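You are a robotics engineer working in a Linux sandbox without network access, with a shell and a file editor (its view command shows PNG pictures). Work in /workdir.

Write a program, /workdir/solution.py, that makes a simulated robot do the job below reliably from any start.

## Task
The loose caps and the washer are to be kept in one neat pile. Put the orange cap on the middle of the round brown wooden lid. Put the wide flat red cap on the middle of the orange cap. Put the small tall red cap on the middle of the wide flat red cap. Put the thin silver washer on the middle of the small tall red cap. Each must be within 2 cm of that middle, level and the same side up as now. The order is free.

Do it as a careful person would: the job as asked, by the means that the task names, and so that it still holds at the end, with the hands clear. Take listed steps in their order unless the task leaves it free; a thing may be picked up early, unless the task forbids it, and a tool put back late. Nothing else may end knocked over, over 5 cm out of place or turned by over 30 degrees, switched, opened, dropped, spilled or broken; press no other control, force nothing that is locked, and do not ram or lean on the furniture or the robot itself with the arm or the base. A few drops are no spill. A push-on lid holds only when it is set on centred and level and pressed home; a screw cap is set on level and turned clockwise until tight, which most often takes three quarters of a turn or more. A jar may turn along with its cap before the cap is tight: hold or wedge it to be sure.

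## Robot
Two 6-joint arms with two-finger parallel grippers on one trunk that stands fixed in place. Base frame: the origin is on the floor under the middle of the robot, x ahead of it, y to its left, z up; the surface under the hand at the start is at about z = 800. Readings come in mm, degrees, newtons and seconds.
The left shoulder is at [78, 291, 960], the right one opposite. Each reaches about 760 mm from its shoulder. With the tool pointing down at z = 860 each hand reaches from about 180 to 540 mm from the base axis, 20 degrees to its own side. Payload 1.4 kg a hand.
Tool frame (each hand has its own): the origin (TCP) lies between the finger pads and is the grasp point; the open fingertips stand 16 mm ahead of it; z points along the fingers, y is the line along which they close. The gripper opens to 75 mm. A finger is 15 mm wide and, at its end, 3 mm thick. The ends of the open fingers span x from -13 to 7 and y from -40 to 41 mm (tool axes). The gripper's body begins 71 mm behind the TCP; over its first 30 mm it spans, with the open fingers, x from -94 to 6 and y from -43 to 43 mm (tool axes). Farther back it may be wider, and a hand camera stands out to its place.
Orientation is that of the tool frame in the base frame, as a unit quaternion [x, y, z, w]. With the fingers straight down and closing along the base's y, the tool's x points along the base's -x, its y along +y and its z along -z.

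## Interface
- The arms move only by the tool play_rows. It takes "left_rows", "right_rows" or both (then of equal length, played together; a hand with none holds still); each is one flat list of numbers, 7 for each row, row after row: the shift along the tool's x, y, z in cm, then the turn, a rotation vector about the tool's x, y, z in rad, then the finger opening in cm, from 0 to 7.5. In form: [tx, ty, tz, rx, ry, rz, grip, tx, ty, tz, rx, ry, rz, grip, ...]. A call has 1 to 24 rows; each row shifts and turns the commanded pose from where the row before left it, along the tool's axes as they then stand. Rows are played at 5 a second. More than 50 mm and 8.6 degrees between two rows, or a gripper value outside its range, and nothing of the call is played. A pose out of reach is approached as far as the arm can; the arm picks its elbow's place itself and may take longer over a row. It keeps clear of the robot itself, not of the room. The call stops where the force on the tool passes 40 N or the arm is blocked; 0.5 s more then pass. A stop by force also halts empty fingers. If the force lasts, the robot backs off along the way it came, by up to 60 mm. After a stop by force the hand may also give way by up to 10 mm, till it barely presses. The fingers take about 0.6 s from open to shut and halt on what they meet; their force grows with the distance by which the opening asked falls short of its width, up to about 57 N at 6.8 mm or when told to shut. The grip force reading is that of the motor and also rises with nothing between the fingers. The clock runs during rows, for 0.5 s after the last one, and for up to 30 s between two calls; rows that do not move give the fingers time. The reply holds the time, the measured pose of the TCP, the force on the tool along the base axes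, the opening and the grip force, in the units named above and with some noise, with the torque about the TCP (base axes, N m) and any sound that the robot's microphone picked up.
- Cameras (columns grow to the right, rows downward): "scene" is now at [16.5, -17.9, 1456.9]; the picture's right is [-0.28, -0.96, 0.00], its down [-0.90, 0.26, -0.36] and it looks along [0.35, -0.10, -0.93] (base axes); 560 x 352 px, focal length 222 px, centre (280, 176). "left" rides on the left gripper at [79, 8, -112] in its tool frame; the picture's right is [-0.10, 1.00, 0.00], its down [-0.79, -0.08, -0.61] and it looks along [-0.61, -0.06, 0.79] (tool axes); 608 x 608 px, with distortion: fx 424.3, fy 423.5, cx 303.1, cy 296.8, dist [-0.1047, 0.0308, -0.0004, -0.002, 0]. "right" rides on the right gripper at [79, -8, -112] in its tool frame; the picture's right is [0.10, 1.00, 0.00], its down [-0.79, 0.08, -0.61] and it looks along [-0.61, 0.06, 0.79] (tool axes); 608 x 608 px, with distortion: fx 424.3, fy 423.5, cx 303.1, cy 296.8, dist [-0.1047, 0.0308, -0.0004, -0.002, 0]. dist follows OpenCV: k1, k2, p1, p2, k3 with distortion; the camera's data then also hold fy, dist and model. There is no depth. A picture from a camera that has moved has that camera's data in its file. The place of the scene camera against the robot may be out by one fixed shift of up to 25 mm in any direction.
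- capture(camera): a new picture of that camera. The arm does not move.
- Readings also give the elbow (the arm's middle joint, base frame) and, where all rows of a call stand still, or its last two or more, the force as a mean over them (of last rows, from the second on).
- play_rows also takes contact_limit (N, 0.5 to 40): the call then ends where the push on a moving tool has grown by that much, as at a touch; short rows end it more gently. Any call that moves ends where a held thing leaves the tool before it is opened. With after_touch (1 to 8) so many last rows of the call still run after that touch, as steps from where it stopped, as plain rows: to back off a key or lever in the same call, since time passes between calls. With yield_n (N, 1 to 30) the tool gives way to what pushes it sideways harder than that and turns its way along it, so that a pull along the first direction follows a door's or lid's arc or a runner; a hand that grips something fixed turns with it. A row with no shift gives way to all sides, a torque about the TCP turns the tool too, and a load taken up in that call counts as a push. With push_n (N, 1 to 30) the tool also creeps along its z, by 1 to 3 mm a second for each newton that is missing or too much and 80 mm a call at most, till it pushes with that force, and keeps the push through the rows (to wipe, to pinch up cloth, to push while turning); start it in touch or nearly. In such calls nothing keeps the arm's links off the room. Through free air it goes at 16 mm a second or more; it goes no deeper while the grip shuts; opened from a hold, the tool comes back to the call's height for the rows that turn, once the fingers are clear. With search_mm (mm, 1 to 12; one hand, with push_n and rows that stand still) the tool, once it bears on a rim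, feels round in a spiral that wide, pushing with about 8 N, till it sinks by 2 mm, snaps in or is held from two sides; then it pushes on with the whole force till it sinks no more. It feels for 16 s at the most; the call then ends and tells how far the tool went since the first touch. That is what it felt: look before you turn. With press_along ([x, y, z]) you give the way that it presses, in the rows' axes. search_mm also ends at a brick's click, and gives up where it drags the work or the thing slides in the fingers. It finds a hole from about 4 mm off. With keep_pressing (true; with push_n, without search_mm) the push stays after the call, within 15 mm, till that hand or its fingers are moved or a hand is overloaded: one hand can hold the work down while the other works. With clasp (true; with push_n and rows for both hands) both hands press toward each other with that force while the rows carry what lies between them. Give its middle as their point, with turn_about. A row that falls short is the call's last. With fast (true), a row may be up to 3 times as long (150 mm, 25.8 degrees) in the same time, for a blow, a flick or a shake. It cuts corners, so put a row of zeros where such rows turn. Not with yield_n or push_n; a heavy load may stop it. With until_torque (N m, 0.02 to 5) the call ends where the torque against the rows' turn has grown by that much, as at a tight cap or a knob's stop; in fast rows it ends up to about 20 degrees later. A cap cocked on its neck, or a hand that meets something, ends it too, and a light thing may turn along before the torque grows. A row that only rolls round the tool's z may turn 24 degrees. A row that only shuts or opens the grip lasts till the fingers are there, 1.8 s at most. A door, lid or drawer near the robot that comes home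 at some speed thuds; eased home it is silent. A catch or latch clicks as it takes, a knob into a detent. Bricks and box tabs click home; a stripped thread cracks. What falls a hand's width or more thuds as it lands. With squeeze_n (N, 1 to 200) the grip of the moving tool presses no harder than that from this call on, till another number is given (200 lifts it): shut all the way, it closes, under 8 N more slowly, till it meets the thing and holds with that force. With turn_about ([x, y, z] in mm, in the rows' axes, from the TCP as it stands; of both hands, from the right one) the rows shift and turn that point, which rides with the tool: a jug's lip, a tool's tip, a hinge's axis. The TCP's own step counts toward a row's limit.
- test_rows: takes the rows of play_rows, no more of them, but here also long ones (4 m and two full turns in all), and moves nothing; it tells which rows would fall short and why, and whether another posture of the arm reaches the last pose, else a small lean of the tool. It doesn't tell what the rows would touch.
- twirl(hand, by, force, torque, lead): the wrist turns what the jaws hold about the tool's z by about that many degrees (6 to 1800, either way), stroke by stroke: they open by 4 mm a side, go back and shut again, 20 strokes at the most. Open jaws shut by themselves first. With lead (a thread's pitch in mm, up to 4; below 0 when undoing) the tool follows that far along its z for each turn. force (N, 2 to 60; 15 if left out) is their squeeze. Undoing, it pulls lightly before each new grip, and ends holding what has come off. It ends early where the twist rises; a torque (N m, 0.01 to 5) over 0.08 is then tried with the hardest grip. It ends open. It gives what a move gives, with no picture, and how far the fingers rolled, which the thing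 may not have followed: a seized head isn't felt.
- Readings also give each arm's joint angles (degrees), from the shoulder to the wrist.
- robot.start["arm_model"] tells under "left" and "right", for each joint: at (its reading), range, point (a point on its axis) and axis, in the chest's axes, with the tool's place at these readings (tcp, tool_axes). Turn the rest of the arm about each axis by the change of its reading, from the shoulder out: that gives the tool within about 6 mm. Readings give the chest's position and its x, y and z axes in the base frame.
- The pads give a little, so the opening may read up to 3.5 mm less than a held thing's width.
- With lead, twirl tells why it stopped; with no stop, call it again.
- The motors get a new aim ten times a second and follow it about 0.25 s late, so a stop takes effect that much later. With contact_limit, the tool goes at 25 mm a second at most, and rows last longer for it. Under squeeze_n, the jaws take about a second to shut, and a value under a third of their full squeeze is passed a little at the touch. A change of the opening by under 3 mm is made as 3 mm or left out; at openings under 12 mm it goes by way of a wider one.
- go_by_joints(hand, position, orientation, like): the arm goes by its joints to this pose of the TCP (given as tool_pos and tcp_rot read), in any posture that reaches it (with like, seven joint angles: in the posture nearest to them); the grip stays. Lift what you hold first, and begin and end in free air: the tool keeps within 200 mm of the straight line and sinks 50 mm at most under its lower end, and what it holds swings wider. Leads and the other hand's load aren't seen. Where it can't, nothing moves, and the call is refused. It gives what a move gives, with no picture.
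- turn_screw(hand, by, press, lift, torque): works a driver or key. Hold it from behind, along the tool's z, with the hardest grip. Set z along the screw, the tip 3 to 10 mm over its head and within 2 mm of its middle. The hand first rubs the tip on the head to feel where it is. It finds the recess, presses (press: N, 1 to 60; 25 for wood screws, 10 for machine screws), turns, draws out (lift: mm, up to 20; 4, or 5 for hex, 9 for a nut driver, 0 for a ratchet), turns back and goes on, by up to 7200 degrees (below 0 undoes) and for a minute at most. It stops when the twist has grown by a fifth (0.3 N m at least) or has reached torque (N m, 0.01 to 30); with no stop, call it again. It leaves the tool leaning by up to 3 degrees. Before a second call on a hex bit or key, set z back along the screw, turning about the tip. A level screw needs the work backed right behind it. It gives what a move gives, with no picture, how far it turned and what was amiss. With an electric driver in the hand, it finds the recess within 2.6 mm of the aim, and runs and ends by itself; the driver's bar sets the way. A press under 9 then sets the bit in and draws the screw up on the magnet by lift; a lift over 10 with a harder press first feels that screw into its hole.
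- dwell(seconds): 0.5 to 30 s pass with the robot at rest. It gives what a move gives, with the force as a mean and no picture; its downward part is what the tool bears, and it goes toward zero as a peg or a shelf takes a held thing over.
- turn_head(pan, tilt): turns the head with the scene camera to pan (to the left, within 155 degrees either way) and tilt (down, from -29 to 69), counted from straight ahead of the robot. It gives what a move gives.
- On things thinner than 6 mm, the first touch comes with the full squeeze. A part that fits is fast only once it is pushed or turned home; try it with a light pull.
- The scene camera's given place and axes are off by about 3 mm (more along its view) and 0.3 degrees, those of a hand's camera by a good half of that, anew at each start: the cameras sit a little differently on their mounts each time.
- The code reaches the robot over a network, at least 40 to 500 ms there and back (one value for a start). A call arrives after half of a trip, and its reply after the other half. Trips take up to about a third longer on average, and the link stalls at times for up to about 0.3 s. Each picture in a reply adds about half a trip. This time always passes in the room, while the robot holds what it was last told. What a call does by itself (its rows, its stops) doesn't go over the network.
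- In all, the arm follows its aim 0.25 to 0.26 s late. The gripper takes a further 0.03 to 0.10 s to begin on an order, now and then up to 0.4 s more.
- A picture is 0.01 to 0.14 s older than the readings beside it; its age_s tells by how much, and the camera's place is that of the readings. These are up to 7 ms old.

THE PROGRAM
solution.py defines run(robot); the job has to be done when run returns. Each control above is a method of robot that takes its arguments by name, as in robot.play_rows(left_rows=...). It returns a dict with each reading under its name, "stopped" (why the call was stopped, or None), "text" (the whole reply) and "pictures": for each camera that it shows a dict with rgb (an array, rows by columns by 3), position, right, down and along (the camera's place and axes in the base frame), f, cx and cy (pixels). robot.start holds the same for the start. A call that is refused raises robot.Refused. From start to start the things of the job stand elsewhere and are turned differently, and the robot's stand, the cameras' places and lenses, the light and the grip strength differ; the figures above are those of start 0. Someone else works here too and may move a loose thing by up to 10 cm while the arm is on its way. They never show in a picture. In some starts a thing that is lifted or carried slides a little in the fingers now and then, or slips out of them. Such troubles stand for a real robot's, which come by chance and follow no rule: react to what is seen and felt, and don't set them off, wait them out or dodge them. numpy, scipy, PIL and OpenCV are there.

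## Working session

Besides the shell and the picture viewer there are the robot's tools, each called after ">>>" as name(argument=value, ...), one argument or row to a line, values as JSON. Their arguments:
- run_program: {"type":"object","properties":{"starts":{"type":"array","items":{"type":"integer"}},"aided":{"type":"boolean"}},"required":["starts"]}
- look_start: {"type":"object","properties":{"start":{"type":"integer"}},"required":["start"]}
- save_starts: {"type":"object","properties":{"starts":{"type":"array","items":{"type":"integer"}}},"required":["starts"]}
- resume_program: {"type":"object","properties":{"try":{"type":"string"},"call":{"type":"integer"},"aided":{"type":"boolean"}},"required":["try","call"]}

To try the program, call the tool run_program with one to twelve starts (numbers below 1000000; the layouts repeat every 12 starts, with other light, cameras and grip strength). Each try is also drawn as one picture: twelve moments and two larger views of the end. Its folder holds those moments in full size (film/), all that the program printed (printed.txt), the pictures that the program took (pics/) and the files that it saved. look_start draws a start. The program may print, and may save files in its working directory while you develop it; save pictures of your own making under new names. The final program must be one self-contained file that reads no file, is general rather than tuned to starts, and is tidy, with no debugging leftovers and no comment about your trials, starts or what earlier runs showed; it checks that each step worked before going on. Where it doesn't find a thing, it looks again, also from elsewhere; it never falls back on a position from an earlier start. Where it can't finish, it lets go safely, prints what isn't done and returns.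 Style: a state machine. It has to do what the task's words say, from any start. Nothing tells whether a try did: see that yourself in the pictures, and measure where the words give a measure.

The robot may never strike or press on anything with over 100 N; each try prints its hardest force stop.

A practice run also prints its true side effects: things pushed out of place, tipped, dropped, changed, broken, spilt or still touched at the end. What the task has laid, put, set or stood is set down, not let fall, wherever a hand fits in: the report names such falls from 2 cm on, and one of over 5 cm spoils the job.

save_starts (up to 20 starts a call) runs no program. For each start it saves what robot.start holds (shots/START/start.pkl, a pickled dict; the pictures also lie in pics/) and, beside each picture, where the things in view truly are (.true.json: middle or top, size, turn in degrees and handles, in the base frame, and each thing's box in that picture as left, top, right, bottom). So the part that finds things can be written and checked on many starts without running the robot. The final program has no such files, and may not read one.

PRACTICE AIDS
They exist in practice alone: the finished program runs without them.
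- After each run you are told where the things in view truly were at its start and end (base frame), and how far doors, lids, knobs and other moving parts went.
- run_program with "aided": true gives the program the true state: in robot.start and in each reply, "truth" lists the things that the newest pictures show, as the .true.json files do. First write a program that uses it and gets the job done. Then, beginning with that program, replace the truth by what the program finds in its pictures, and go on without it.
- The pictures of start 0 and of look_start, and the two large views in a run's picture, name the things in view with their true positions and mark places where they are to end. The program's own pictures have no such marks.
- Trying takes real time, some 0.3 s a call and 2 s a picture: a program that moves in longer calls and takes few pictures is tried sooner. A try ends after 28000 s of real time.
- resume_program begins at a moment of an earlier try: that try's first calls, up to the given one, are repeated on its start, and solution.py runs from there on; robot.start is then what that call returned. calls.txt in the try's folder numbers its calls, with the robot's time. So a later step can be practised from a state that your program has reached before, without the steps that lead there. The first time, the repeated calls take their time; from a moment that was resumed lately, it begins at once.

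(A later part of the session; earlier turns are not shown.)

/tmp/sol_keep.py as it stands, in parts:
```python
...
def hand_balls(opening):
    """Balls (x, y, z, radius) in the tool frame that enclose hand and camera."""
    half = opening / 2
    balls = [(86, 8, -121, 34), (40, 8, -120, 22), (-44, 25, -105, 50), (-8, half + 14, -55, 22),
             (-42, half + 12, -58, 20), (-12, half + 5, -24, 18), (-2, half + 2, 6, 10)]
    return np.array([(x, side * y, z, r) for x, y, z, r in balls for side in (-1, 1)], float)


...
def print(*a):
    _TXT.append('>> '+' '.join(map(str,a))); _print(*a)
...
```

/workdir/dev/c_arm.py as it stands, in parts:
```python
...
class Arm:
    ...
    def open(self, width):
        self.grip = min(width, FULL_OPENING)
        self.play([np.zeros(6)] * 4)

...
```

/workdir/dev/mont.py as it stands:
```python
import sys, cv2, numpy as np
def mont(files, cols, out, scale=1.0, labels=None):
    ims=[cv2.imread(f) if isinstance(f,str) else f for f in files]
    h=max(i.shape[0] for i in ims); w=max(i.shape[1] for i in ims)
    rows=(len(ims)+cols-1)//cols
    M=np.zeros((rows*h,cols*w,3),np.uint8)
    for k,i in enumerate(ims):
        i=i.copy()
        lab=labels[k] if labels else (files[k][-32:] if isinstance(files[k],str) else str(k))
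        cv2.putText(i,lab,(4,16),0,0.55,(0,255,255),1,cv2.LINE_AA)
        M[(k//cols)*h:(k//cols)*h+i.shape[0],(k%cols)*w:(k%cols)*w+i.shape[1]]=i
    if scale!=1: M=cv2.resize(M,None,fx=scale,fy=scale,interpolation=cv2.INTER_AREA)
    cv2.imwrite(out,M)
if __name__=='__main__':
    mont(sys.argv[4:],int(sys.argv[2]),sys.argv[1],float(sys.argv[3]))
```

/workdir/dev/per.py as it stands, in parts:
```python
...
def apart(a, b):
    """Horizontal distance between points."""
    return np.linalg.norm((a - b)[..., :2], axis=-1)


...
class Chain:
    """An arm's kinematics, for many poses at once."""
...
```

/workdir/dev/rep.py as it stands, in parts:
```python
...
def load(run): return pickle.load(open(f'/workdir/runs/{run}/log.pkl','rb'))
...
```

```bash
cd /workdir; cat dev/b_vision.py; cat dev/z_fault.py; cat dev/z_rec.py
```

```text
# -------------------------------------------------------------------- pictures

def sample(image, pixels):
    return map_coordinates(image, [pixels[..., 1], pixels[..., 0]], order=1, mode="nearest")


def grow(mask, pixels):
    return cv2.dilate(mask.astype(np.uint8), np.ones((2 * pixels + 1,) * 2, np.uint8)) > 0


def bench_grid(middle, reach, step):
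    half_x, half_y = np.broadcast_to(reach, 2)
    x, y = np.meshgrid(np.arange(-half_x, half_x + step / 2, step),
                       np.arange(-half_y, half_y + step / 2, step))
    return middle + np.stack([x, y, np.zeros_like(x)], axis=-1)


class View:
    """A picture with its camera's pose, and its colours against the grey bench."""

    def __init__(self, picture):
        self.focal = np.array([picture["f"], picture.get("fy", picture["f"])], float)
        self.centre = np.array([picture["cx"], picture["cy"]], float)
        self.dist = np.array(picture.get("dist", np.zeros(5)), float)
        self.pos = np.array(picture["position"], float)
        axes = np.array([picture[axis] for axis in ("right", "down", "along")], float)
        self.rot = Rotation.from_matrix(axes.T).as_matrix()
        self.rgb = cv2.GaussianBlur(picture["rgb"].astype(np.float32), (0, 0), 0.6) + 1
        self.hidden = np.zeros(self.rgb.shape[:2], bool)

    def balance(self):
        """Scales the colours so that the bench is (1, 1, 1), and sorts them."""
        pixels = self.project(bench_grid(WORK_MIDDLE, WORK_REACH, 4.0))
        u, v = pixels[self.sees(pixels)].round().astype(int).T
        bench = self.rgb[v, u] if len(u) > 200 else self.rgb[~self.hidden]
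        bench = bench[np.ptp(np.log(bench), axis=1) <= np.quantile(np.ptp(np.log(bench), axis=1), 0.7)]
        overexposed = np.clip((self.rgb[..., 0] - 235) / 20, 0, 1)
        self.rgb /= np.median(bench / bench[:, 1:2], axis=0) * np.median(bench[:, 1])
        restored = self.rgb.copy()
        restored[..., 0] *= 1 + 0.22 * overexposed
        hue, self.saturation, value = cv2.split(cv2.cvtColor(restored, cv2.COLOR_RGB2HSV))
        hue = (hue + 180) % 360 - 180
        vivid = (self.saturation > 0.52) | ((self.saturation > 0.36) & (value > 1.65))
        masks = {"red": (hue > -14) & (hue < 14) & (self.saturation > 0.38),
                 "orange": (hue >= 14) & (hue < 55) & vivid,
                 "wood": (hue >= 12) & (hue < 36) & (self.saturation > 0.21) & ~vivid}
        self.signals = {colour: cv2.GaussianBlur(mask.astype(np.float32), (0, 0), 0.7)
                        for colour, mask in masks.items()}
        self.signals["silver"] = 4 * np.log(self.rgb.min(axis=2) + 0.05)
        return self

    def project(self, points):
        local = (points - self.pos) @ self.rot
        x, y = np.moveaxis(local[..., :2] / np.maximum(local[..., 2:], 1.0), -1, 0).clip(-3, 3)
        k1, k2, p1, p2, k3 = self.dist
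        r2 = np.minimum(x * x + y * y, 2.5)
        radial = 1 + r2 * (k1 + r2 * (k2 + r2 * k3))
        bent = np.stack([x * radial + 2 * p1 * x * y + p2 * (r2 + 2 * x * x),
                         y * radial + 2 * p2 * x * y + p1 * (r2 + 2 * y * y)], axis=-1)
        return bent * self.focal + self.centre

    def rays(self, pixels):
        plain = ((pixels - self.centre) / self.focal).reshape(-1, 1, 2)
        plain = cv2.undistortPoints(plain, np.eye(3), self.dist).reshape(-1, 2)
        return unit(np.c_[plain, np.ones(len(plain))] @ self.rot.T)

    def sees(self, pixels, covered=None):
        rows, columns = self.hidden.shape
        u, v = np.moveaxis(pixels.round().astype(int), -1, 0)
        inside = (u > 0) & (v > 0) & (u < columns - 1) & (v < rows - 1)
        hidden = self.hidden if covered is None else self.hidden | covered
        return inside & ~hidden[v * inside, u * inside]

    def pixels_per_mm(self, point):
        return self.focal[0] / np.linalg.norm(point - self.pos)

    def shadow(self, bodies, pad=4):
        """The pixels covered by convex bodies, each given by its corner points."""
        mask = np.zeros(self.hidden.shape, np.uint8)
        for points in bodies:
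            cv2.fillConvexPoly(mask, cv2.convexHull(self.project(points).round().astype(np.int32)), 1)
        return grow(mask, pad)


class HandView(View):
    """A picture from a hand's camera, which knows where that hand's fingers are."""

    # Finger points are (x, outward from the pad, z) in the tool frame.
    FINGER = np.array([(x, out, z) for x, z, thick in
                       ((-6, 16, 3), (6, 16, 3), (13, -58, 27), (-52, -48, 20))
                       for out in (0, thick)], float)
    FINGER_OUTLINE = np.array([(-27, 0, -15), (-18, 0, 0), (-7, 0, 12), (5.5, 0, 15.7),
                               (7, 2.5, 14), (7, 5, 0), (7, 7, -10)], float)
    BODY = np.array([(x, y, z) for x in (-94, 8) for y in (-75, 75) for z in (-54, -75)], float)

    def __init__(self, picture, tool_pos, tool_rot, tilt, mount_shift, opening):
        super().__init__(picture)
        self.tool_pos, self.tool_rot, self.opening = tool_pos, tool_rot, opening
        self.pos = self.pos + tool_rot @ mount_shift
        self.retilt(tilt)
        self.hidden = self.shadow([self.on_finger(self.FINGER, side) for side in (-1, 1)]
                                  + [self.tool_pos + self.BODY @ self.tool_rot.T])

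    def retilt(self, tilt):
        self.pos = self.tool_pos + tilt @ (self.pos - self.tool_pos)
        self.rot, self.tool_rot = tilt @ self.rot, tilt @ self.tool_rot

    def on_finger(self, points, side):
        points = (points + (0, self.opening / 2, 0)) * (1, side, 1)
        return self.tool_pos + points @ self.tool_rot.T

    def mount_error(self):
        """The shift of the camera (tool axes) that puts the fingers where they show."""
        dark = np.log(self.rgb.mean(axis=2))
        shifts = bench_grid(np.zeros(3), 11, 0.5)[..., :2].reshape(-1, 2)
        score = np.zeros(len(shifts))
        for side in (-1, 1):
            corners = self.project(self.on_finger(self.FINGER_OUTLINE, side))
            for a, b in zip(corners, corners[1:]):
                outward = side * unit(b - a)[::-1] * (1, -1)
                line = np.linspace(a, b, 6) + shifts[:, None]
                step = sample(dark, line + 1.5 * outward) - sample(dark, line - 1.5 * outward)
                score += np.abs(np.clip(step, -0.1, 0.25).mean(axis=1))
        shift = shifts[score.argmax()] / self.pixels_per_mm(self.tool_pos + 10 * self.tool_rot[:, 2])
        return -self.tool_rot.T @ self.rot[:, :2] @ shift


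# -------------------------------------------------------------- finding things

def surface(thing, foot, axes=np.eye(3), profile=None):
    """Points on the wall of a thing."""
    profile = thing.profile if profile is None else profile
    angle = np.linspace(0, 2 * np.pi, 72, endpoint=False)
    rings = [np.c_[r * np.cos(angle), r * np.sin(angle), np.full_like(angle, z)] for r, z in profile]
    return foot + np.concatenate(rings) @ axes.T


def outline(view, points, count=72):
    """Evenly spaced pixels around a convex body, with their outward normals."""
    hull = cv2.convexHull(view.project(points).astype(np.float32))[:, 0].astype(float)
    hull = np.r_[hull, hull[:1]]
    length = np.r_[0, np.cumsum(np.linalg.norm(np.diff(hull, axis=0), axis=1))]
    along = np.linspace(0, length[-1], count, endpoint=False)
    pixels = np.c_[np.interp(along, length, hull[:, 0]), np.interp(along, length, hull[:, 1])]
    tangents = np.roll(pixels, -1, axis=0) - np.roll(pixels, 1, axis=0) + 1e-9
    normals = unit(tangents)[:, ::-1] * (1, -1)
    return pixels, normals * np.sign(np.sum(normals * (pixels - pixels.mean(axis=0))))


def trace_edge(view, signal, pixels, normals, span, covered):
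    """Moves outline pixels along their normals to where the signal falls.

    Returns the edge pixels found and the number of pixels that were in sight.
    """
    steps = np.arange(-span, span + 0.1, 0.5)
    lines = pixels[:, None] + steps[:, None] * normals[:, None]
    gap = 1.5 * normals[:, None]
    fall = sample(signal, lines - gap) - sample(signal, lines + gap)
    best = np.argmax(fall * (1 - 0.4 * (steps / span) ** 2), axis=1)
    rows = np.arange(len(pixels))
    edges = lines[rows, best]
    in_sight = view.sees(pixels + 2 * normals, covered) & view.sees(pixels - 2 * normals, covered)
    found = in_sight & (fall[rows, best] > 0.35) & view.sees(edges, covered)
    edges, normals = edges[found], normals[found]

    across = edges[:, None] + np.linspace(-3, 3, 13)[:, None] * normals[:, None]
    colours = np.stack([sample(view.rgb[..., c], across) for c in range(3)], axis=-1)
    colours -= colours[:, -1:]
    share = np.sum(colours * colours[:, :1], axis=2) / (np.sum(colours[:, :1] ** 2, axis=2) + 1e-6)
    share = share.clip(0, 1)
    offset = (share[:, 1:] + share[:, :-1]).sum(axis=1) / 4 - 3
    return edges + offset[:, None] * normals, in_sight.sum()


def passing_distance(origin, rays, foot, axes, profile):
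    """How far each ray passes outside the wall of a thing."""
    origin, rays = (origin - foot) @ axes, rays @ axes
    length = (profile[:, 1] - origin[2]) / np.minimum(rays[:, 2:], -0.02)
    spots = origin[:2] + length[..., None] * rays[:, None, :2]
    radius = np.linalg.norm(spots, axis=2) + 1e-9
    radial = np.einsum("nkj,nj->nk", spots, rays[:, :2]) / radius
    return np.min((radius - profile[:, 0]) * np.sqrt(np.maximum(1 - radial ** 2, 0.02)), axis=1)


@dataclass
class Sighting:
    foot: np.ndarray
    seen: float      # share of the whole outline that lies on an edge
    agreed: float    # share of the outline in sight that lies on an edge

    @property
    def good(self):
        return self.seen > 0.2 and self.agreed > 0.7


def fit(view, thing, guess, leeway, covered=None, axes=np.eye(3), span=5.0, slack=0.0):
    """Fits a thing's outline to the picture, starting from a guess of its foot.

    leeway is how far the guess may be off along each of the axes; span is how
    far from the guessed outline the first edges are looked for; slack is how
    far the thing may be bent out of shape.
    """
    rims = [(thing.profile, 1)]
    if thing.hole:
        rims.append((np.array([[thing.hole, thing.height]]), -1))
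    scale = view.pixels_per_mm(guess)
    noise = thing.roughness + slack + 0.4 / scale
    foot, count = np.array(guess, float), 72 * len(rims)
    for width in (span, span / 2, span / 4, 0):
        traced, in_sight = [], 0
        for profile, outward in rims:
            pixels, normals = outline(view, surface(thing, foot, axes, profile))
            edges, visible = trace_edge(view, view.signals[thing.colour], pixels, outward * normals,
                                        (width + 3 * noise) * scale, covered)
            in_sight += visible
            if len(edges):
                traced.append((view.rays(edges), profile))
        if sum(len(rays) for rays, _ in traced) < 12:
            return Sighting(foot, 0.0, 0.0)

        def misses(place):
            return np.concatenate([passing_distance(view.pos, rays, place, axes, profile)
                                   for rays, profile in traced])

        def residuals(place):
            soft = 2 * noise + width / 3
            robust = soft * np.arcsinh(misses(place) / soft) / noise
            return np.r_[robust / 3, (place - guess) @ axes / leeway]

        foot = foot + least_squares(lambda shift: residuals(foot + shift), np.zeros(3), max_nfev=8).x
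    on_edge = np.sum(np.abs(misses(foot)) < 2.5 * noise)
    return Sighting(foot, on_edge / count, on_edge / max(in_sight, 1))


def candidates(view, thing, middle, reach, covered=None, count=4):
    """The feet, at the height of middle, where the picture looks most like the thing."""
    signal = view.signals[thing.colour]
    feet = bench_grid(middle, reach, 2.0 if thing.hole else 3.0).reshape(-1, 3)
    tops = view.project(feet + thing.height * UP)
    likely = view.sees(tops)
    if not thing.hole:
        coloured = signal > 0.5 if covered is None else (signal > 0.5) | covered
        coloured = grow(coloured, int(0.2 * thing.radius * view.pixels_per_mm(middle)) + 2)
        likely &= sample(coloured.astype(np.float32), tops) > 0.5
    feet, tops = feet[likely], tops[likely]

    band = (thing.radius - thing.hole) / 2 if thing.hole else 1.5 + 0.12 * thing.radius
    score, weight = np.zeros(len(feet)), np.zeros(len(feet))
    for angle in np.linspace(0, 2 * np.pi, 16, endpoint=False):
        outward = np.array([np.cos(angle), np.sin(angle), 0])
        far_side = (feet - view.pos) @ outward + thing.radius > 0
        rim = feet + np.where(far_side, thing.height, thing.underside)[:, None] * UP
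        inner = view.project(rim + (thing.radius - band) * outward)
        outer = view.project(rim + (thing.radius + band) * outward)
        around = sample(signal, outer)
        if thing.hole:
            around = np.maximum(around, sample(signal, tops))
        visible = view.sees(inner, covered) & view.sees(outer, covered)
        score += visible * np.clip(sample(signal, inner) - around, -1, 1)
        weight += visible
    score /= np.maximum(weight, 11)

    best = []
    while len(best) < count and len(feet) and score.max() > 0.3:
        best.append((feet[score.argmax()], score.max()))
        score[np.linalg.norm(feet - best[-1][0], axis=1) < thing.radius] = 0
    return best


def locate(view, thing, middle, reach, covered=None, height_leeway=8.0):
    """The foot of the thing within reach of middle and at about its height, or None."""
    for guess, _ in candidates(view, thing, middle, reach, covered):
        sighting = fit(view, thing, guess, (50, 50, height_leeway), covered)
        if sighting.good and abs(sighting.foot[2] - middle[2]) < 3 * height_leeway:
            return sighting.foot
    return None


def find_clutter(view, covered):
    """Points of the work area that do not look like the bare bench."""
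    grey = (50 * np.log(view.rgb.mean(axis=2)) + 150).clip(0, 255).astype(np.uint8)
    odd = (view.saturation > 0.25) | (cv2.absdiff(grey, cv2.medianBlur(grey, 31)) > 22)
    grid = bench_grid(WORK_MIDDLE, WORK_REACH, 4.0).reshape(-1, 3)
    return grid[sample((odd & ~covered).astype(np.float32), view.project(grid)) > 0.5]


# --------------------------------------------------------- the hand's true tilt

def bench_texture(view, grid):
    """The grain of the bench as seen from above, and where it is in sight."""
    pixels = view.project(grid)
    valid = view.sees(pixels, grow(view.saturation > 0.27, 4)) & (unit(view.pos - grid)[..., 2] > 0.33)
    weight = valid.astype(np.float32)
    grey = np.log(sample(view.rgb.mean(axis=2), pixels) + 0.1) * weight

    def smooth(sigma):
        return cv2.GaussianBlur(grey, (0, 0), sigma) / (cv2.GaussianBlur(weight, (0, 0), sigma) + 1e-6)

    return (smooth(1) - smooth(6)) * weight, valid


def match_bench(first, second, middle, step=0.6, half=20, span=22):
    """Pairs of places at which two views show the same patch of the bench."""
    grid = bench_grid(middle, 156, step)
    (grain_1, valid_1), (grain_2, valid_2) = bench_texture(first, grid), bench_texture(second, grid)
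    border, pairs = half + span, []
    for i in range(border, len(grid) - border, half):
        for j in range(border, len(grid) - border, half):
            patch = np.s_[i - half:i + half + 1, j - half:j + half + 1]
            if valid_1[patch].mean() < 0.9 or valid_2[patch].mean() < 0.97:
                continue
            area = grain_1[i - border:i + border + 1, j - border:j + border + 1]
            alike = cv2.matchTemplate(area, grain_2[patch], cv2.TM_CCOEFF_NORMED)
            _, peak, _, (u, v) = cv2.minMaxLoc(alike)
            if peak > 0.5 and 0 < u < 2 * span and 0 < v < 2 * span:
                before, after = alike[[v, v - 1], [u - 1, u]], alike[[v, v + 1], [u + 1, u]]
                shift = np.array([u, v]) - span + (before - after) / (2 * (before + after) - 4 * peak - 1e-9)
                pairs.append((grid[i, j] + step * np.r_[shift, 0], grid[i, j]))
    return np.array(pairs)


def measure_tilt(first, second, middle):
    """The turn about the base's x and y that the second view lacks, with its covariance.

    Only with the right tilt do two views of the level bench lie on each other.
    Returns None where they show too little of it.
    """
    pairs = match_bench(first, second, middle)
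    if len(pairs) < 25:
        return None

    def landing(view, places, tilt, shift=0):
        origin = view.tool_pos + tilt @ (view.pos - view.tool_pos) + shift
        rays = (places - view.pos) @ tilt.T
        return (origin + rays * (middle[2] - origin[2]) / rays[:, 2:])[:, :2]

    def gaps(x):
        tilt = turn([x[0], x[1], 0])
        return landing(first, pairs[:, 0], turn(x[2:5]) @ tilt, x[5:]) - landing(second, pairs[:, 1], tilt)

    leeway = np.array([0.1, 0.1, 0.02, 0.02, 0.02, 4, 4, 4])
    x, weights = np.zeros(8), np.ones((len(pairs), 1))
    for tolerance in (4, 2, 1, 0.5, 0.3, 0.25):
        result = least_squares(lambda x: np.r_[(gaps(x) * weights).ravel() / 0.3, x / leeway],
                               x, x_scale=leeway, max_nfev=4)
        x = result.x
        errors = np.linalg.norm(gaps(x), axis=1)
        weights = 1 / (1 + (errors[:, None] / tolerance) ** 2)
    if np.sum(errors < 0.5) < max(20, len(pairs) / 2):
        return None
    return x[:2], np.linalg.inv(result.jac.T @ result.jac)[:2, :2]




# ======== development: let a load go once, to practise the recovery ========
FAULTS=[(TALL,1,.5),(WASHER,1,.5),(ORANGE,1,.5),(FLAT,1,.5),(TALL,2,.5),(ORANGE,1,.93),(FLAT,1,.97),(TALL,2,.97),(WASHER,1,.2),(FLAT,1,.3),(TALL,2,.25),(WASHER,1,.85)]
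_KEYS=np.array([[272.3, 31.0, 1002.7, 223.5, -500.1, 1000.4], [268.1, 59.1, 1003.3, 280.8, -180.0, 1001.6], [307.3, 126.2, 1002.0, 311.2, -122.8, 1002.0], [257.9, 87.5, 1025.5, 288.2, -166.2, 1002.1], [301.9, 142.9, 1001.7, 298.1, -149.0, 1002.0], [263.7, 73.6, 1002.4, 288.1, -167.2, 1002.1], [303.7, 142.1, 1001.8, 259.4, -86.8, 1002.3], [259.1, 83.0, 1002.2, 302.2, -143.2, 1002.1], [305.8, 126.2, 1003.4, 252.1, -471.6, 1022.4], [265.6, 69.6, 1002.1, 323.6, -225.3, 1001.9], [269.4, 47.9, 1002.5, 320.5, -229.7, 1001.8], [262.0, 78.5, 1024.2, 289.2, -166.0, 1001.8]])
_follow=Arm.follow; _F={}
def _ff(self,path,speed=170.0):
    j=_JOB[0]
    if 'f' not in _F and LID in j.places:
        _F['f']=FAULTS[int(np.abs(_KEYS-np.r_[self.robot.start['left_tool_pos'],self.robot.start['right_tool_pos']]).sum(1).argmin())]; _note('FAULT PLAN',_F['f'][0].name,*_F['f'][1:])
    f=_F.get('f')
    if f and j.load is not None and j.thing is f[0] and j.grasps[f[0]]>=f[1] and apart(path[-1][0],self.pos)>35:
        _F['f']=None
        if len(path)==1: path=[(self.pos+t*(path[0][0]-self.pos),path[0][1]) for t in np.linspace(.05,1,20)]
        k=int(f[2]*(len(path)-1)); _follow(self,path[:k],speed)
        w=self.width; self.grip=min(75,w+10); self.play([np.zeros(6)]*3); self.grip=0; self.play([np.zeros(6)]*8); print('FAULT',f[0].name,self.pos.round())
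        path=path[k:]
    return _follow(self,path,speed)
Arm.follow=_ff


# ======== development recorder ========
import pickle as _pk, traceback as _tb, builtins as _bi
_LOG=[]; _TXT=[]
_print=_bi.print
def print(*a):
    _TXT.append('>> '+' '.join(map(str,a))); _print(*a)
def _note(*a): _TXT.append(' '.join(str(np.round(x,1)) if isinstance(x,(np.ndarray,float)) else str(x) for x in a))
class _Proxy:
    def __init__(s,r): s._r=r; s.start=r.start; s.Refused=r.Refused; _LOG.append(('start',{},dict(r.start)))
    def __getattr__(s,n):
        f=getattr(s._r,n)
        def g(**k):
            o=f(**k); d=dict(o)
            if 'pictures' in d: d['pictures']={c:dict(p) for c,p in d['pictures'].items()}
            _LOG.append((n,k,d))
            if n=='play_rows':
                h='left' if 'left_rows' in k else 'right'
                _note(f"  #{len(_LOG)-1} t{o['t']} {h[0]} n{len(k[h+'_rows'])//7}",o[h+'_tool_pos'],'w',o[h+'_grip_width'],'gf',o[h+'_grip_force'],'Fz',o[h+'_contact_force'][2],[l[:110] for l in o['text'].split('\n') if not l.startswith(('left_','right_','chest','head','t:','left joints','right joints'))] or '')
            else: _note(f"  #{len(_LOG)-1} {n}",k)
            return o
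        return g
def _trace(cls,name,fmt):
    f=getattr(cls,name)
    def g(self,*a,**k):
        o=f(self,*a,**k); _note(*fmt(self,a,k,o)); return o
    setattr(cls,name,g)
_trace(Arm,'follow',lambda s,a,k,o:('      err',s.pos-a[0][-1][0],np.degrees(turn_between(a[0][-1][1],s.rot)),'TOUCH' if o else ''))
_trace(Arm,'learn_tilt',lambda s,a,k,o:('    tilt',o,np.degrees(s.offsets@s.joint_axes),'mount',s.mount_shift))
_trace(Job,'plan',lambda s,a,k,o:('    plan',None) if o is None else ('    plan',o.side,'lean',LEANS[s.lean],'yaw',float(np.degrees(np.arctan2(*heading(s.rot)[1::-1]))),'goal',s.goal(),s.mark and s.mark.name))
_trace(Job,'sight_load',lambda s,a,k,o:('    load',s.load))
_trace(Job,'sight_stack',lambda s,a,k,o:('    stack',a[1].name,'seen',[t.name for t in PILE if t in o]))
for _s in State:
    if _s is not State.FINISH: _trace(Job,_s.name.lower(),lambda s,a,k,o,_s=_s:(f'== {_s.name} -> {o.name} [{s.thing.name}]',))
_look=Arm.look
def _lk(self):
    v=_look(self); j=_JOB[0]
    _LOG[-1][2]['ctx']=dict(tilt=self.tilt_at(self.joint_axes),mount=v.tool_rot.T@(v.pos-v.tool_pos),places={t.name:p.copy() for t,p in j.places.items()},load=j.load,thing=j.thing.name,laid=[t.name for t in j.laid],state=_tb.extract_stack()[-2].name)
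    return v
Arm.look=_lk
_JOB=[]; _init=Job.__init__
def _in(self,r): _JOB[:]=[self]; _init(self,r)
Job.__init__=_in
_fit=fit
def fit(view,thing,guess,*a,**k):
    o=_fit(view,thing,guess,*a,**k); _note('    fit',thing.name.split()[-3 if 'red' in thing.name else 0],o.foot,'d',o.foot-guess,f'{o.seen:.2f} {o.agreed:.2f}'); return o
_run=run
def run(robot):
    try: _run(_Proxy(robot))
    except Exception: _TXT.append(_tb.format_exc()); raise
    finally:
        open('trace.txt','w').write('\n'.join(_TXT)+'\n'); _pk.dump(_LOG,open('log.pkl','wb'))
```

```bash
cd /workdir; cp -r dev/a_head.py dev/b_vision.py dev/c_arm.py dev/d_job.py /tmp/ ; mkdir -p dev/v3; cp dev/[a-d]_*.py dev/v3/; python3 - <<'E'
import pickle, numpy as np
st,out=pickle.load(open('runs/015_start6/probe.pkl','rb'))
print(len(out)); 
from collections import Counter
print(out[0][0],out[0][2:4],np.round(out[0][4],2), out[0][5] if not isinstance(out[0][5],dict) else out[0][5].get('text'))
def txt(r): return r if isinstance(r,str) else r.get('text')
import re
print(Counter(re.sub(r'[-\d.]+','#',txt(o[5]))[:150] for o in out).most_common(8))
E
```

```text
600
[ 288.28348684 -251.61730743  823.39957241] (-87.02502560486477, 32.530809568010895) [0.43 0.12 2.39 0.74 2.13 1.77] every row is in reach
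[('every row is in reach', 551), ("right hand would fall short: row # (row #: the arm would meet the robot's body; short by # mm and # degrees; no clear posture reaches the last pose fr", 49)]
```

```bash
cd /workdir; cat > dev/t24.py <<'E'
import pickle, numpy as np, sys
sys.path.insert(0,'dev')
from per import *
st,out=pickle.load(open('runs/015_start6/probe.pkl','rb'))
bad=np.array([not (o[5] if isinstance(o[5],str) else o[5]['text']).startswith('every') for o in out])
P=np.array([o[0] for o in out]); R=np.array([o[1] for o in out]); A=np.degrees([o[4] for o in out]); yo=np.array([o[2] for o in out]); le=np.array([o[3] for o in out])
ch=Chain(st,'right'); S=ch.points[0]; print(ch.points.round(), ch.tcp.round())
def best(name,f):
    for sg in (1,-1):
        v=sg*f; th=v[bad].max(); n=(v[~bad]<=th).sum()
        print(f'{name:20s} {"<" if sg>0 else ">"} {sg*th:7.1f} covers all bad, plus good {n}') if n<400 else None
for j in range(6): best(f'joint{j}',A[:,j])
for nm,off in dict(tcp=(0,0,0),cam=(86,-8,-121),wrist=(0,0,-200),wr2=(0,0,-260),wr3=(0,0,-150),body=(-90,0,-100)).items():
    Q=P+R@np.array(off,float)
    best(nm+' x',Q[:,0]); best(nm+' r',np.hypot(Q[:,0],Q[:,1])); best(nm+' sh',np.linalg.norm(Q-S,axis=1)); best(nm+' shxy',apart(Q,S))
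for i in np.where(bad)[0]: print(P[i].round(), round(yo[i]), round(le[i]), A[i].round(), (out[i][5] if isinstance(out[i][5],str) else out[i][5]['text'])[68:110])
E
python3 dev/t24.py
```

```text
[[  60. -300.  919.]
 [  80. -295.  960.]
 [ 123. -285. 1220.]
 [ 367. -226. 1242.]
 [ 406. -216. 1169.]
 [ 368. -225. 1133.]] [ 324. -224. 1002.]
joint3               <    62.1 covers all bad, plus good 358
wr3 x                <   259.5 covers all bad, plus good 392
body x               <   304.7 covers all bad, plus good 375
[ 182. -199.  831.] 27 11 [ 41. -17. 153.  33.  85. -25.] bot's body; short by 31.0 mm and 8.0 degre
[ 210. -187.  828.] 41 4 [ 43.  -2. 143.  36.  88. -35.] bot's body; short by 8.0 mm and 2.0 degree
[ 193. -264.  933.] -19 40 [ 34. -61. 150.  58. 113.  31.] bot's body; short by 60.0 mm and 10.0 degr
[183. -81. 854.] 86 4 [ 68.   3. 130.  45.  86. -79.] bot's body; short by 28.0 mm and 16.0 degr
[210.  12. 833.] -13 16 [ 64.  20. 116.  29.  94.  13.] bot's body; short by 8.0 mm and 1.0 degree
[ 205. -246.  965.] 12 36 [ 13. -53. 141.  57.  78. -17.] bot's body; short by 21.0 mm and 4.0 degre
[ 193. -106.  849.] 55 1 [ 63.   6. 130.  44.  89. -48.] bot's body; short by 23.0 mm and 10.0 degr
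[ 200. -264.  980.] -9 35 [ 21. -54. 137.  62.  99.  12.] bot's body; short by 23.0 mm and 3.0 degre
[185. -34. 860.] 14 32 [ 62.  -6. 142.  13.  81. -14.] bot's body; short by 28.0 mm and 8.0 degre
[ 243. -284.  899.] -11 40 [ 12. -51. 158.  35. 101.  14.] bot's body; short by 40.0 mm and 8.0 degre
[ 193. -191.  882.] 13 26 [ 36. -37. 153.  39.  83. -14.] bot's body; short by 32.0 mm and 7.0 degre
[180. -52. 877.] 23 10 [ 65.   6. 122.  43.  86. -22.] bot's body; short by 13.0 mm and 4.0 degre
[ 187. -297.  834.] -30 27 [ 13. -47. 167.  39. 108.  38.] bot's body; short by 27.0 mm and 5.0 degre
[ 194. -306.  916.] -26 33 [ 13. -54. 151.  57. 111.  36.] bot's body; short by 43.0 mm and 9.0 degre
[182. -68. 835.] 67 38 [ 47.   4. 138.  31.  52. -80.] bot's body; short by 35.0 mm and 16.0 degr
[ 190. -100.  861.] 36 33 [ 48. -16. 149.  23.  67. -41.] bot's body; short by 21.0 mm and 8.0 degre
[ 189. -278.  832.] -63 5 [ -0. -21. 156.  42.  94.  53.] bot's body; short by 20.0 mm and 5.0 degre
[ 277. -177.  834.] -55 39 [ 45.  -3. 147.  22. 127.  66.] bot's body; short by 4.0 mm and 1.0 degree
[181. 140. 846.] -48 29 [ 79.  35.  91.  36. 113.  49.] bot's body; short by 30.0 mm and 2.0 degre
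[191. -93. 819.] -13 17 [ 58.   1. 143.  20.  94.  13.] bot's body; short by 28.0 mm and 4.0 degre
[ 231. -253.  878.] -5 11 [ 15. -17. 142.  45.  91.   5.] bot's body; short by 7.0 mm and 0.0 degree
[184. 145. 876.] -7 22 [75. 34. 84. 40. 93.  7.] bot's body; short by 30.0 mm and 4.0 degre
[203. -39. 859.] 51 3 [ 66.  16. 114.  48.  88. -46.] bot's body; short by 10.0 mm and 4.0 degre
[ 188. -237.  835.] 34 18 [ 24. -30. 160.  35.  79. -35.] bot's body; short by 25.0 mm and 6.0 degre
[ 224. -110.  818.] 62 9 [ 53.   8. 135.  33.  82. -58.] bot's body; short by 7.0 mm and 3.0 degree
[ 202. -162.  828.] 84 6 [ 52.  -5. 145.  38.  84. -77.] bot's body; short by 22.0 mm and 12.0 degr
[211.  94. 832.] 32 11 [ 70.  38.  86.  46.  84. -31.] bot's body; short by 15.0 mm and 4.0 degre
[208.  98. 844.] 19 21 [ 69.  30.  98.  33.  83. -19.] bot's body; short by 14.0 mm and 3.0 degre
[ 196. -229.  823.] -63 19 [ 32. -20. 158.  35. 107.  66.] bot's body; short by 14.0 mm and 3.0 degre
[ 201. -102.  857.] 54 28 [ 47.  -7. 141.  33.  66. -59.] bot's body; short by 9.0 mm and 4.0 degree
[ 257. -238.  890.] -9 40 [ 22. -42. 158.  26.  99.  11.] bot's body; short by 15.0 mm and 3.0 degre
[ 241. -255.  840.] -35 40 [ 32. -32. 165.  21. 121.  46.] bot's body; short by 12.0 mm and 3.0 degre
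[ 195. -228.  833.] -22 3 [ 24. -10. 149.  38.  91.  18.] bot's body; short by 25.0 mm and 1.0 degre
[208. -12. 820.] 16 14 [ 63.  18. 121.  27.  86. -15.] bot's body; short by 20.0 mm and 5.0 degre
[ 190. -131.  854.] 57 35 [ 37. -14. 149.  34.  56. -69.] bot's body; short by 20.0 mm and 10.0 degr
[ 213. -246.  844.] 17 18 [ 18. -25. 155.  33.  85. -17.] bot's body; short by 14.0 mm and 2.0 degre
[ 231. -239.  897.] -27 28 [ 26. -34. 149.  42. 105.  30.] bot's body; short by 8.0 mm and 1.0 degree
[ 287. -226.  820.] -21 34 [ 24. -12. 159.   1. 105.  23.] bot's body; short by 5.0 mm and 1.0 degree
[211. -44. 837.] 52 7 [ 63.  16. 120.  40.  85. -49.] bot's body; short by 11.0 mm and 5.0 degre
[194.  33. 854.] 73 5 [ 72.  26. 102.  51.  85. -68.] bot's body; short by 24.0 mm and 10.0 degr
[225. 121. 815.] -54 39 [ 77.  36. 100.  23. 124.  55.] bot's body; short by 43.0 mm and 4.0 degre
[ 246. -229.  817.] -77 33 [ 37.  -2. 148.  35. 123.  93.] bot's body; short by 4.0 mm and 1.0 degree
[224. 125. 825.] 12 32 [ 67.  31. 106.  12.  83. -12.] bot's body; short by 10.0 mm and 2.0 degre
[197. 111. 830.] 42 6 [ 74.  45.  76.  55.  86. -40.] bot's body; short by 44.0 mm and 12.0 degr
[ 201. -209.  838.] -84 4 [ 22. -13. 150.  42.  94.  74.] bot's body; short by 6.0 mm and 2.0 degree
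[190. -38. 860.] 73 40 [ 49.   9. 126.  43.  51. -87.] bot's body; short by 23.0 mm and 12.0 degr
[188.  45. 874.] 2 29 [ 69.  10. 120.  21.  89.  -2.] bot's body; short by 22.0 mm and 5.0 degre
[ 188. -288.  853.] -3 19 [  5. -41. 160.  42.  91.   3.] bot's body; short by 76.0 mm and 4.0 degre
[ 225. -196.  819.] -15 28 [ 36. -21. 163.  12.  99.  17.] bot's body; short by 14.0 mm and 1.0 degre
```

```bash
cd /workdir; cat >> dev/t24.py <<'E'
print('----')
res=[]
for ox in range(-100,101,20):
  for oz in range(-260,61,20):
    Q=P+R@np.array([ox,0,oz],float)
    for nm,f in dict(x=Q[:,0],r=np.hypot(Q[:,0],Q[:,1]),r2=np.hypot(Q[:,0],(np.abs(Q[:,1])-150).clip(0)),r3=np.hypot(Q[:,0],(np.abs(Q[:,1])-300).clip(0))).items():
        th=f[bad].max(); res.append(((f[~bad]<=th).sum(),ox,oz,nm,round(th)))
print(sorted(res)[:8]); print(P.min(0).round(),P.max(0).round(), np.histogram(P[:,0],[180,200,220,240,260,280,300,400,600])[0], np.histogram(P[bad,0],[180,200,220,240,260,280,300,400,600])[0])
import glob,json
xs=[]
for s in range(12):
    f=glob.glob(f'shots/{s}/pics/*scene.true.json')
    if f:
        d=json.load(open(f[0])); d=d if isinstance(d,list) else d.get('things',d)
        print(s,[(t['name'][:9],*np.round((t.get('middle') or t.get('top'))[:2]).astype(int).tolist()) for t in d])
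E
python3 dev/t24.py | sed -n '/^----/,$p'
```

```text
----
[(np.int64(262), -20, -120, 'r3', 236), (np.int64(262), -20, -120, 'x', 236), (np.int64(280), -40, -140, 'r3', 245), (np.int64(280), -40, -140, 'x', 245), (np.int64(282), -40, -160, 'r3', 242), (np.int64(282), -40, -160, 'x', 242), (np.int64(288), 0, -100, 'r3', 236), (np.int64(288), 0, -100, 'x', 236)]
[ 180. -347.  815.] [ 350.  150. 1020.] [ 93  92  85  96  71  62 101   0] [25 12  6  4  1  1  0  0]Traceback (most recent call last):
  File "/workdir/dev/t24.py", line 31, in <module>
    print(s,[(t['name'][:9],*np.round((t.get('middle') or t.get('top'))[:2]).astype(int).tolist()) for t in d])
                                      ~~~~~~~~~~~~~~~~~~~~~~~~~~~~~~~~~^^^^
TypeError: 'NoneType' object is not subscriptable
```

```bash
cd /workdir; python3 - <<'E'
import glob,json,numpy as np
for s in range(12):
    f=glob.glob(f'shots/{s}/pics/*scene.true.json')
    d=json.load(open(f[0])); d=d if isinstance(d,list) else d.get('things',d)
    if s==0: print(d[0])
    k=lambda t:[v for kk,v in t.items() if kk.startswith(('middle','top','cent','pos'))][0]
    print(s,[(t['name'][:7],*np.round(k(t)[:2]).astype(int).tolist()) for t in d])
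E
cat dev/st.py dev/t20.py; ls runs | tail -30
```

```text
{'name': 'lid', 'centre': [500.0, -50.0, 823.0], 'size': [66.0, 66.0, 46.0], 'yaw': -90.0, 'tilt': 0, 'foot_top_z': [800.0, 845.0], 'box': [243, 104, 263, 128]}
0 [('lid', 500, -50), ('wooden ', 315, 65), ('tin cap', 440, 200), ('lid', 480, 90), ('washer', 342, -246), ('brake p', 538, -355), ('screwdr', 581, -216), ('oily co', 639, 273), ('flanged', 711, -65), ('valve b', 711, -65)]
1 [('lid', 500, -100), ('wooden ', 302, -151), ('tin cap', 440, 150), ('lid', 480, 40), ('washer', 416, -89), ('brake p', 538, -405), ('screwdr', 581, -266), ('flanged', 711, -115), ('oily co', 639, 223), ('flake o', 548, 345)]
2 [('lid', 550, -50), ('wooden ', 321, 28), ('tin cap', 490, 200), ('lid', 530, 90), ('washer', 343, -148), ('brake p', 588, -355), ('screwdr', 631, -216)]
3 [('lid', 500, -100), ('wooden ', 283, 82), ('tin cap', 440, 150), ('lid', 480, 40), ('washer', 408, -226), ('oily co', 639, 223), ('brake p', 538, -405), ('screwdr', 581, -266), ('flanged', 711, -115)]
4 [('lid', 500, -100), ('wooden ', 275, 54), ('tin cap', 440, 150), ('lid', 480, 40), ('washer', 338, -183), ('brake p', 538, -405), ('screwdr', 581, -266), ('flanged', 711, -115), ('flake o', 548, 345)]
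5 [('lid', 500, -150), ('wooden ', 295, 62), ('tin cap', 440, 100), ('lid', 480, -10), ('washer', 399, -189), ('brake p', 538, -455), ('wire br', 515, -650), ('oily co', 639, 173)]
6 [('lid', 500, -150), ('wooden ', 307, -19), ('tin cap', 440, 100), ('lid', 480, -10), ('washer', 274, -252), ('brake p', 538, -455), ('screwdr', 581, -316), ('flanged', 711, -165), ('oily co', 639, 173), ('valve b', 710, -165), ('brake p', 665, -428)]
7 [('lid', 500, -150), ('wooden ', 262, -96), ('tin cap', 440, 100), ('lid', 480, -10), ('washer', 417, -152), ('brake p', 538, -455), ('screwdr', 581, -316), ('oily co', 639, 173), ('flanged', 711, -165)]
8 [('lid', 500, -150), ('wooden ', 338, -40), ('tin cap', 440, 100), ('lid', 480, -10), ('washer', 288, -288), ('plaster', 576, 249), ('brake p', 538, -455), ('screwdr', 581, -316), ('oily co', 639, 173), ('flanged', 711, -165)]
9 [('lid', 500, -150), ('wooden ', 345, -74), ('tin cap', 440, 100), ('lid', 480, -10), ('washer', 258, -219), ('brake p', 538, -455), ('wire br', 515, -650), ('oily co', 639, 173), ('degreas', 527, -816)]
10 [('lid', 550, -50), ('wooden ', 326, 50), ('tin cap', 490, 200), ('lid', 530, 90), ('washer', 482, -170), ('wire br', 565, -550), ('brake p', 588, -355)]
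11 [('lid', 550, -100), ('wooden ', 387, -4), ('tin cap', 490, 150), ('lid', 530, 40), ('washer', 373, -253), ('brake p', 588, -405)]
"""state digest of tries"""
import sys,glob,re
for p in sys.argv[1:]:
  for f in sorted(glob.glob(f'/workdir/runs/{p}/trace.txt')):
    out=[]; n=0
    for l in open(f):
        m=re.match(r'  #(\d+)',l)
        if m: n=m.group(1)
        m=re.match(r'== (\w+) -> (\w+) \[(.*)\]',l)
        if m and m.group(1)!='CHOOSE':
            th={'small':'T','wide':'F','orange':'O','washer':'W','wooden':'L'}[m.group(3).split()[0]]
            out.append({'SURVEY':'SV','APPROACH':f'a{th}','GRASP':'g','CARRY':'c','SET_DOWN':f's{n}','INSPECT':'i','RECOVER':'REC','SEARCH':'SEARCH'}[m.group(1)])
        if l.startswith('>>') and not l.startswith('>> The'): out.append(f'<#{n} {l[3:].strip()}>')
    print(f.split('/')[-2][4:],' '.join(out))
"""offline: walk through the plan of each layout"""
from rep import *
import json,glob
def layout(s):
    T={}
    for f in glob.glob(f'/workdir/shots/{s}/pics/*.true.json'):
        d=json.load(open(f)); d=d if isinstance(d,list) else d.get('things',d)
        for t in d:
            if t['name'] in('lid','wooden lid','tin cap','washer') and int(t['size'][0]) in SZ:
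                T[SZ[int(t['size'][0])]]=np.r_[t['centre'][:2],800.]
    return T
for s in range(12):
    L=load(f'009_start{100+(s-100)%12}')
    i=[i for i,(n,k,o) in enumerate(L) if n=='capture' and k['camera']=='scene'][0]
    class R:
        Refused=RuntimeError; start=L[0][2]
        def turn_head(s,**k): pass
        def capture(s,**k): return L[i][2]
    j=Job(R()); j.park=lambda a:None; j.survey(); print(s,*[j.places[t][:2].round() for t in PILE])
    for _ in range(9):
        j.checked=set(PILE)
        if j.choose() is not State.APPROACH: break
        th=j.thing; arm=j.plan(j.arms); note=''
        if arm is None: j.aim_at_bench(th,WORK_MIDDLE); arm=j.plan(j.arms); note='RELAY'
        if arm is None: print('   NONE',th.name); break
        foot=j.places[th]; pick,_=rate_attitudes(arm,partial(pick_points,th,foot,sign=arm.sign),th.opening,foot,j.obstacles(foot[2]))
        pl,_=j.rate_set_down(arm); g=j.goal()
        print(f'    {th.name[:10]:10} {arm.side:5} lean {LEANS[j.lean]:2} yaw {np.degrees(np.arctan2(*heading(j.rot)[1::-1])):4.0f} pick {pick[j.lean].min():3.0f} place {pl[j.lean].min():3.0f} way {apart(foot,g):4.0f} ->',g.round(),note)
        j.put_at(th,g)
        if j.goes_on_base(): j.laid.add(th)
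012_start207
012_start208
012_start209
012_start210
012_start211
013_start212
013_start213
013_start214
013_start215
013_start216
013_start217
013_start218
013_start219
013_start220
013_start221
013_start222
013_start223
014_start200
014_start201
014_start202
014_start203
014_start204
014_start205
014_start206
014_start207
014_start208
014_start209
014_start210
014_start211
015_start6
```

```bash
cd /workdir; sed -i '/^print(.----.)/,$d; /^for j in range(6)/,$d' dev/t24.py; cat >> dev/t24.py <<'E'
balls=hand_balls(75)
balls=np.r_[balls,[(44,0,-131,40),(82,0,-167,40)]]
C=P[:,None]+balls[:,:3]@R.transpose(0,2,1)
res=[]
for nb in (14,16):
 for Y0 in (0,50,100,150,200,250,300,400):
  for X0 in (-100,-50,0,50):
    g=(np.hypot(C[:,:nb,0]-X0,(np.abs(C[:,:nb,1])-Y0).clip(0))-balls[:nb,3]).min(1)
    for E in (135,140,145,150,155,160,180):
        rest=bad&(A[:,2]<=E)
        th=np.sort(g[rest])[-1]; res.append((int((((g<=th)|(A[:,2]>E))&~bad).sum()),nb,Y0,X0,E,round(th)))
print(sorted(res)[:8])
from scipy.optimize import minimize
def lr(F,names):
    mu,sd=F.mean(0),F.std(0); X=np.c_[(F-mu)/sd,np.ones(len(F))]
    w=minimize(lambda w:np.logaddexp(0,-(2*bad-1)*(X@w)).sum()+.01*w@w,np.zeros(X.shape[1])).x
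    s=X@w; print(dict(zip(names,(w[:-1]/sd).round(3))),'errors',((s>0)!=bad).sum(),'good under worst bad',(s[~bad]>=s[bad].min()).sum())
lr(np.c_[P[:,0],P[:,2],le],'x z lean'.split())
lr(np.c_[P[:,0],P[:,2],le,A[:,2],P[:,1],np.abs(yo)],'x z lean elbow y yo'.split())
m=(P[:,0]<230)&(P[:,2]<860)&~bad
for i in np.where(m)[0]: print('ok',P[i].round(), round(yo[i]), round(le[i]), A[i].round())
E
python3 dev/t24.py
```

```text
[[  60. -300.  919.]
 [  80. -295.  960.]
 [ 123. -285. 1220.]
 [ 367. -226. 1242.]
 [ 406. -216. 1169.]
 [ 368. -225. 1133.]] [ 324. -224. 1002.]
[(285, 14, 0, 50, 135, 119), (286, 14, 0, 0, 135, 163), (289, 14, 0, -50, 135, 211), (297, 14, 50, 50, 135, 108), (298, 16, 0, 50, 135, 119), (299, 14, 100, 50, 135, 97), (300, 14, 100, 0, 140, 146), (302, 14, 0, -100, 135, 261)]
{'x': np.float64(-0.055), 'z': np.float64(-0.039), 'lean': np.float64(0.044)} errors 34 good under worst bad 200
{'x': np.float64(-0.067), 'z': np.float64(-0.052), 'lean': np.float64(0.058), 'elbow': np.float64(-0.034), 'y': np.float64(-0.013), 'yo': np.float64(-0.032)} errors 37 good under worst bad 80
ok [214. 116. 834.] -89 13 [ 69.  43.  77.  59. 103.  88.]
ok [227. 116. 820.] -57 10 [67. 46. 76. 53. 98. 55.]
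ok [214. 111. 856.] 11 24 [ 69.  29.  97.  30.  85. -11.]
ok [215. -64. 818.] -70 6 [ 52.  15. 126.  36.  96.  65.]
ok [198. -88. 835.] -65 32 [ 68.   1. 140.  30. 121.  73.]
ok [222.  73. 851.] -4 5 [66. 39. 81. 55. 90.  3.]
ok [229.  42. 853.] -22 26 [ 66.  17. 116.  23. 100.  21.]
ok [188. -39. 817.] -81 1 [ 56.  18. 124.  38.  91.  73.]
ok [210. -42. 856.] -23 0 [ 57.  20. 110.  50.  90.  20.]
ok [ 224. -347.  852.] -44 34 [  0. -32. 159.  35. 119.  56.]
ok [219. -35. 837.] 23 23 [ 57.   7. 132.  20.  81. -23.]
ok [ 214. -207.  849.] 13 15 [ 31. -18. 150.  34.  87. -13.]
ok [ 207. -141.  848.] 10 18 [ 47. -12. 146.  28.  87. -10.]
ok [212. -98. 859.] 22 39 [ 45. -19. 155.   9.  72. -24.]
ok [221. -62. 856.] -83 23 [ 60.   9. 123.  47. 113.  87.]
ok [202.  28. 820.] -53 12 [ 66.  26. 109.  37.  99.  51.]
ok [208.  37. 851.] -7 5 [66. 31. 94. 50. 91.  7.]
ok [215. -45. 837.] -73 6 [ 54.  16. 120.  42.  95.  68.]
ok [221. -11. 852.] 37 16 [ 61.  15. 116.  36.  81. -36.]
ok [ 210. -109.  851.] -24 22 [ 54.  -8. 143.  25. 100.  25.]
ok [ 223. -163.  854.] -33 8 [ 37.  -4. 137.  40.  94.  30.]
ok [218.  -3. 822.] -86 14 [ 61.  23. 113.  43. 104.  85.]
ok [ 204. -153.  841.] -10 2 [ 44.   3. 135.  40.  90.   9.]
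ok [206. -54. 856.] -63 23 [ 64.   5. 128.  38. 111.  66.]
ok [217. 105. 858.] 21 31 [ 66.  24. 107.  20.  78. -20.]
```

```bash
cd /workdir; cat dev/t23.py; cat dev/rep.py; cat dev/sl.py
```

```text
from rep import *
import glob,collections
res=collections.defaultdict(lambda:collections.defaultdict(list))
for run in sorted(glob.glob('/workdir/runs/014_*')+glob.glob('/workdir/runs/011_*')):
    run=run.split('/')[-1]; L=load(run); seq=[]
    for i in looks(L):
        c=L[i][2]['ctx']
        if c['load'] is None: seq=[]; continue
        if c['state']=='grasp': seq=[]
        seq.append(i); th=BY[c['thing']]
        if c['state']!='set_down' or len(seq)!=(2 if th is WASHER else 3) or BASE[th].name not in c['places']: continue
        T=truth(L,i)
        if apart(T[th],T[BASE[th]])>15: continue
        V=[ctx(L,k) for k in seq]; v,j=V[-1]; l0=V[0][1].load
        if not j.sight_stack(v,BASE[th],30): continue
        def run_(anch,lee,ell=0):
            l=l0.copy()
            for w,jj in V:
                jj.load=l; ax=level_axes(w.tool_rot); g=w.tool_pos+w.tool_rot@(l0 if anch else l)
                s=fit(w,th,g,lee,jj.cover(w,th),ax,span=8,slack=th.give)
                if s.good: l=(s.foot-w.tool_pos)@w.tool_rot
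            return l
        for k,l in dict(none=l0,now=run_(0,(4,1.5,4)),anch=run_(1,(4,1.5,4)),anch2=run_(1,(2,1.5,2)),anch1=run_(1,(3,1.5,1))).items():
            res[th.name][k].append(((v.tool_pos+v.tool_rot@l-j.places[BASE[th]])-(T[th]-T[BASE[th]]))@level_axes(v.tool_rot))
for n,r in res.items():
    for k,e in r.items(): e=np.array(e); print(f'{n[:10]:10} {k:6}',len(e),'mean',e.mean(0),'sd',e.std(0),'max',np.abs(e).max(0))
"""replay a recorded try offline with the present code (as far as calls agree in kind)"""
import sys,pickle; sys.path.insert(0,'/workdir/dev')
from per import *
import per
from mont import mont
np.set_printoptions(suppress=True,linewidth=220,precision=1)
def load(run): return pickle.load(open(f'/workdir/runs/{run}/log.pkl','rb'))
def reading(L,i):
    while 'left_tool_pos' not in L[i][2]: i-=1
    return L[i][2]
def view(L,i,tilt=(0,0,0),mount=None):
    h=L[i][1]['camera']; pic=L[i][2]['pictures'][h]
    if h=='scene': return View(pic).balance()
    r=reading(L,i); R=Rotation.from_quat(r[h+'_tcp_rot']).as_matrix(); P=np.array(r[h+'_tool_pos'])
    if mount is None:
        mount=np.array([79,8*SIDES[h],-112])-R.T@(pic['position']-P)
    return HandView(pic,P,R,turn(np.radians(tilt)),np.array(mount),r[h+'_grip_width']).balance()
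def img(L,i): return L[i][2]['pictures'][L[i][1]['camera']]['rgb'][...,::-1].copy()
def draw(im,v,thing,foot,col=(0,255,0),axes=np.eye(3),s=1):
    px,_=outline(v,surface(thing,foot,axes))
    for p in px: cv2.circle(im,tuple(((p+.5)*s-.5).round().astype(int).tolist()),1,col,-1)
    return im
BY={t.name:t for t in PILE}; SZ={130:LID,66:ORANGE,53:FLAT,40:TALL,24:WASHER}
class _R: Refused=RuntimeError
def ctx(L,i):
    """the view and a Job in the state it had at look i"""
    c=L[i][2]['ctx']; h=L[i][1]['camera']; pic=L[i][2]['pictures'][h]; r=reading(L,i)
    R=Rotation.from_quat(r[h+'_tcp_rot']).as_matrix(); P=np.array(r[h+'_tool_pos'])
    v=HandView(pic,P,R,c['tilt'],c['mount']-R.T@(pic['position']-P),r[h+'_grip_width']).balance()
    rb=_R(); rb.start=L[0][2]; j=Job(rb); j.places={BY[k]:p.copy() for k,p in c['places'].items()}
    j.load=None if c['load'] is None else c['load'].copy(); j.thing=BY[c['thing']]; j.laid={BY[n] for n in c['laid']} if 'laid' in c else set(PILE[1:c['built']]); j.arm=j.arms[h=='right']
    return v,j
def looks(L,state=None,thing=None):
    return [i for i,(n,k,o) in enumerate(L) if 'ctx' in o and (state is None or o['ctx']['state'] in state) and (thing is None or o['ctx']['thing']==thing.name)]
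def truth(L,i):
    T={}
    for n,k,o in L[:i+1]:
        for t in o.get('truth') or []:
            if t['name'] in('lid','wooden lid','tin cap','washer') and int(t['size'][0]) in SZ:
                th=SZ[int(t['size'][0])]; T[th]=np.r_[t['centre'][:2],t['centre'][2]-t['size'][2]/2]
    return T
def rowpath(L,i):
    """commanded poses of call i, started from the reading before it"""
    k=L[i][1]; h='left' if 'left_rows' in k else 'right'; r=reading(L,i-1)
    R=Rotation.from_quat(r[h+'_tcp_rot']).as_matrix(); P=np.array(r[h+'_tool_pos']); Ps=[P]; Rs=[R]
    for row in np.reshape(k[h+'_rows'],(-1,7)):
        P=P+R@row[:3]*10; R=R@turn(row[3:6]); Ps.append(P); Rs.append(R)
    return np.array(Ps),np.array(Rs)
"""jumps of the load in the fingers, and whether the tall cap was seen at the end"""
import sys,glob,re,numpy as np
for p in sys.argv[1:]:
  for f in sorted(glob.glob(f'/workdir/runs/{p}/trace.txt')):
    cur=[];out=[];last='';w=[]
    for l in open(f):
        m=re.search(r' w ([\d.]+) gf ([\d.]+)',l)
        if m and float(m.group(2))>3: w.append(float(m.group(1)))
        if l.startswith('    load'): cur.append(np.array(re.search(r'\[(.*)\]',l).group(1).split(),float))
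        if l.startswith('    stack'): last=l
        if l.startswith(('== SET_DOWN','== RECOVER')) and cur:
            d=np.diff(cur,axis=0) if len(cur)>1 else np.zeros((1,3)); k=np.linalg.norm(d,axis=1).argmax()
            if np.linalg.norm(d[k])>2.2 or np.ptp(w)>0.5: out.append(l.split('[')[1][:5]+str(d[k].round(0).astype(int).tolist())+(f'w{w[0]}>{w[-1]}' if np.ptp(w)>0.5 else ''))
            cur=[];w=[]
    print(f.split('/')[-2][4:],'' if 'tall' in last else 'NO-TALL',' '.join(out))
```

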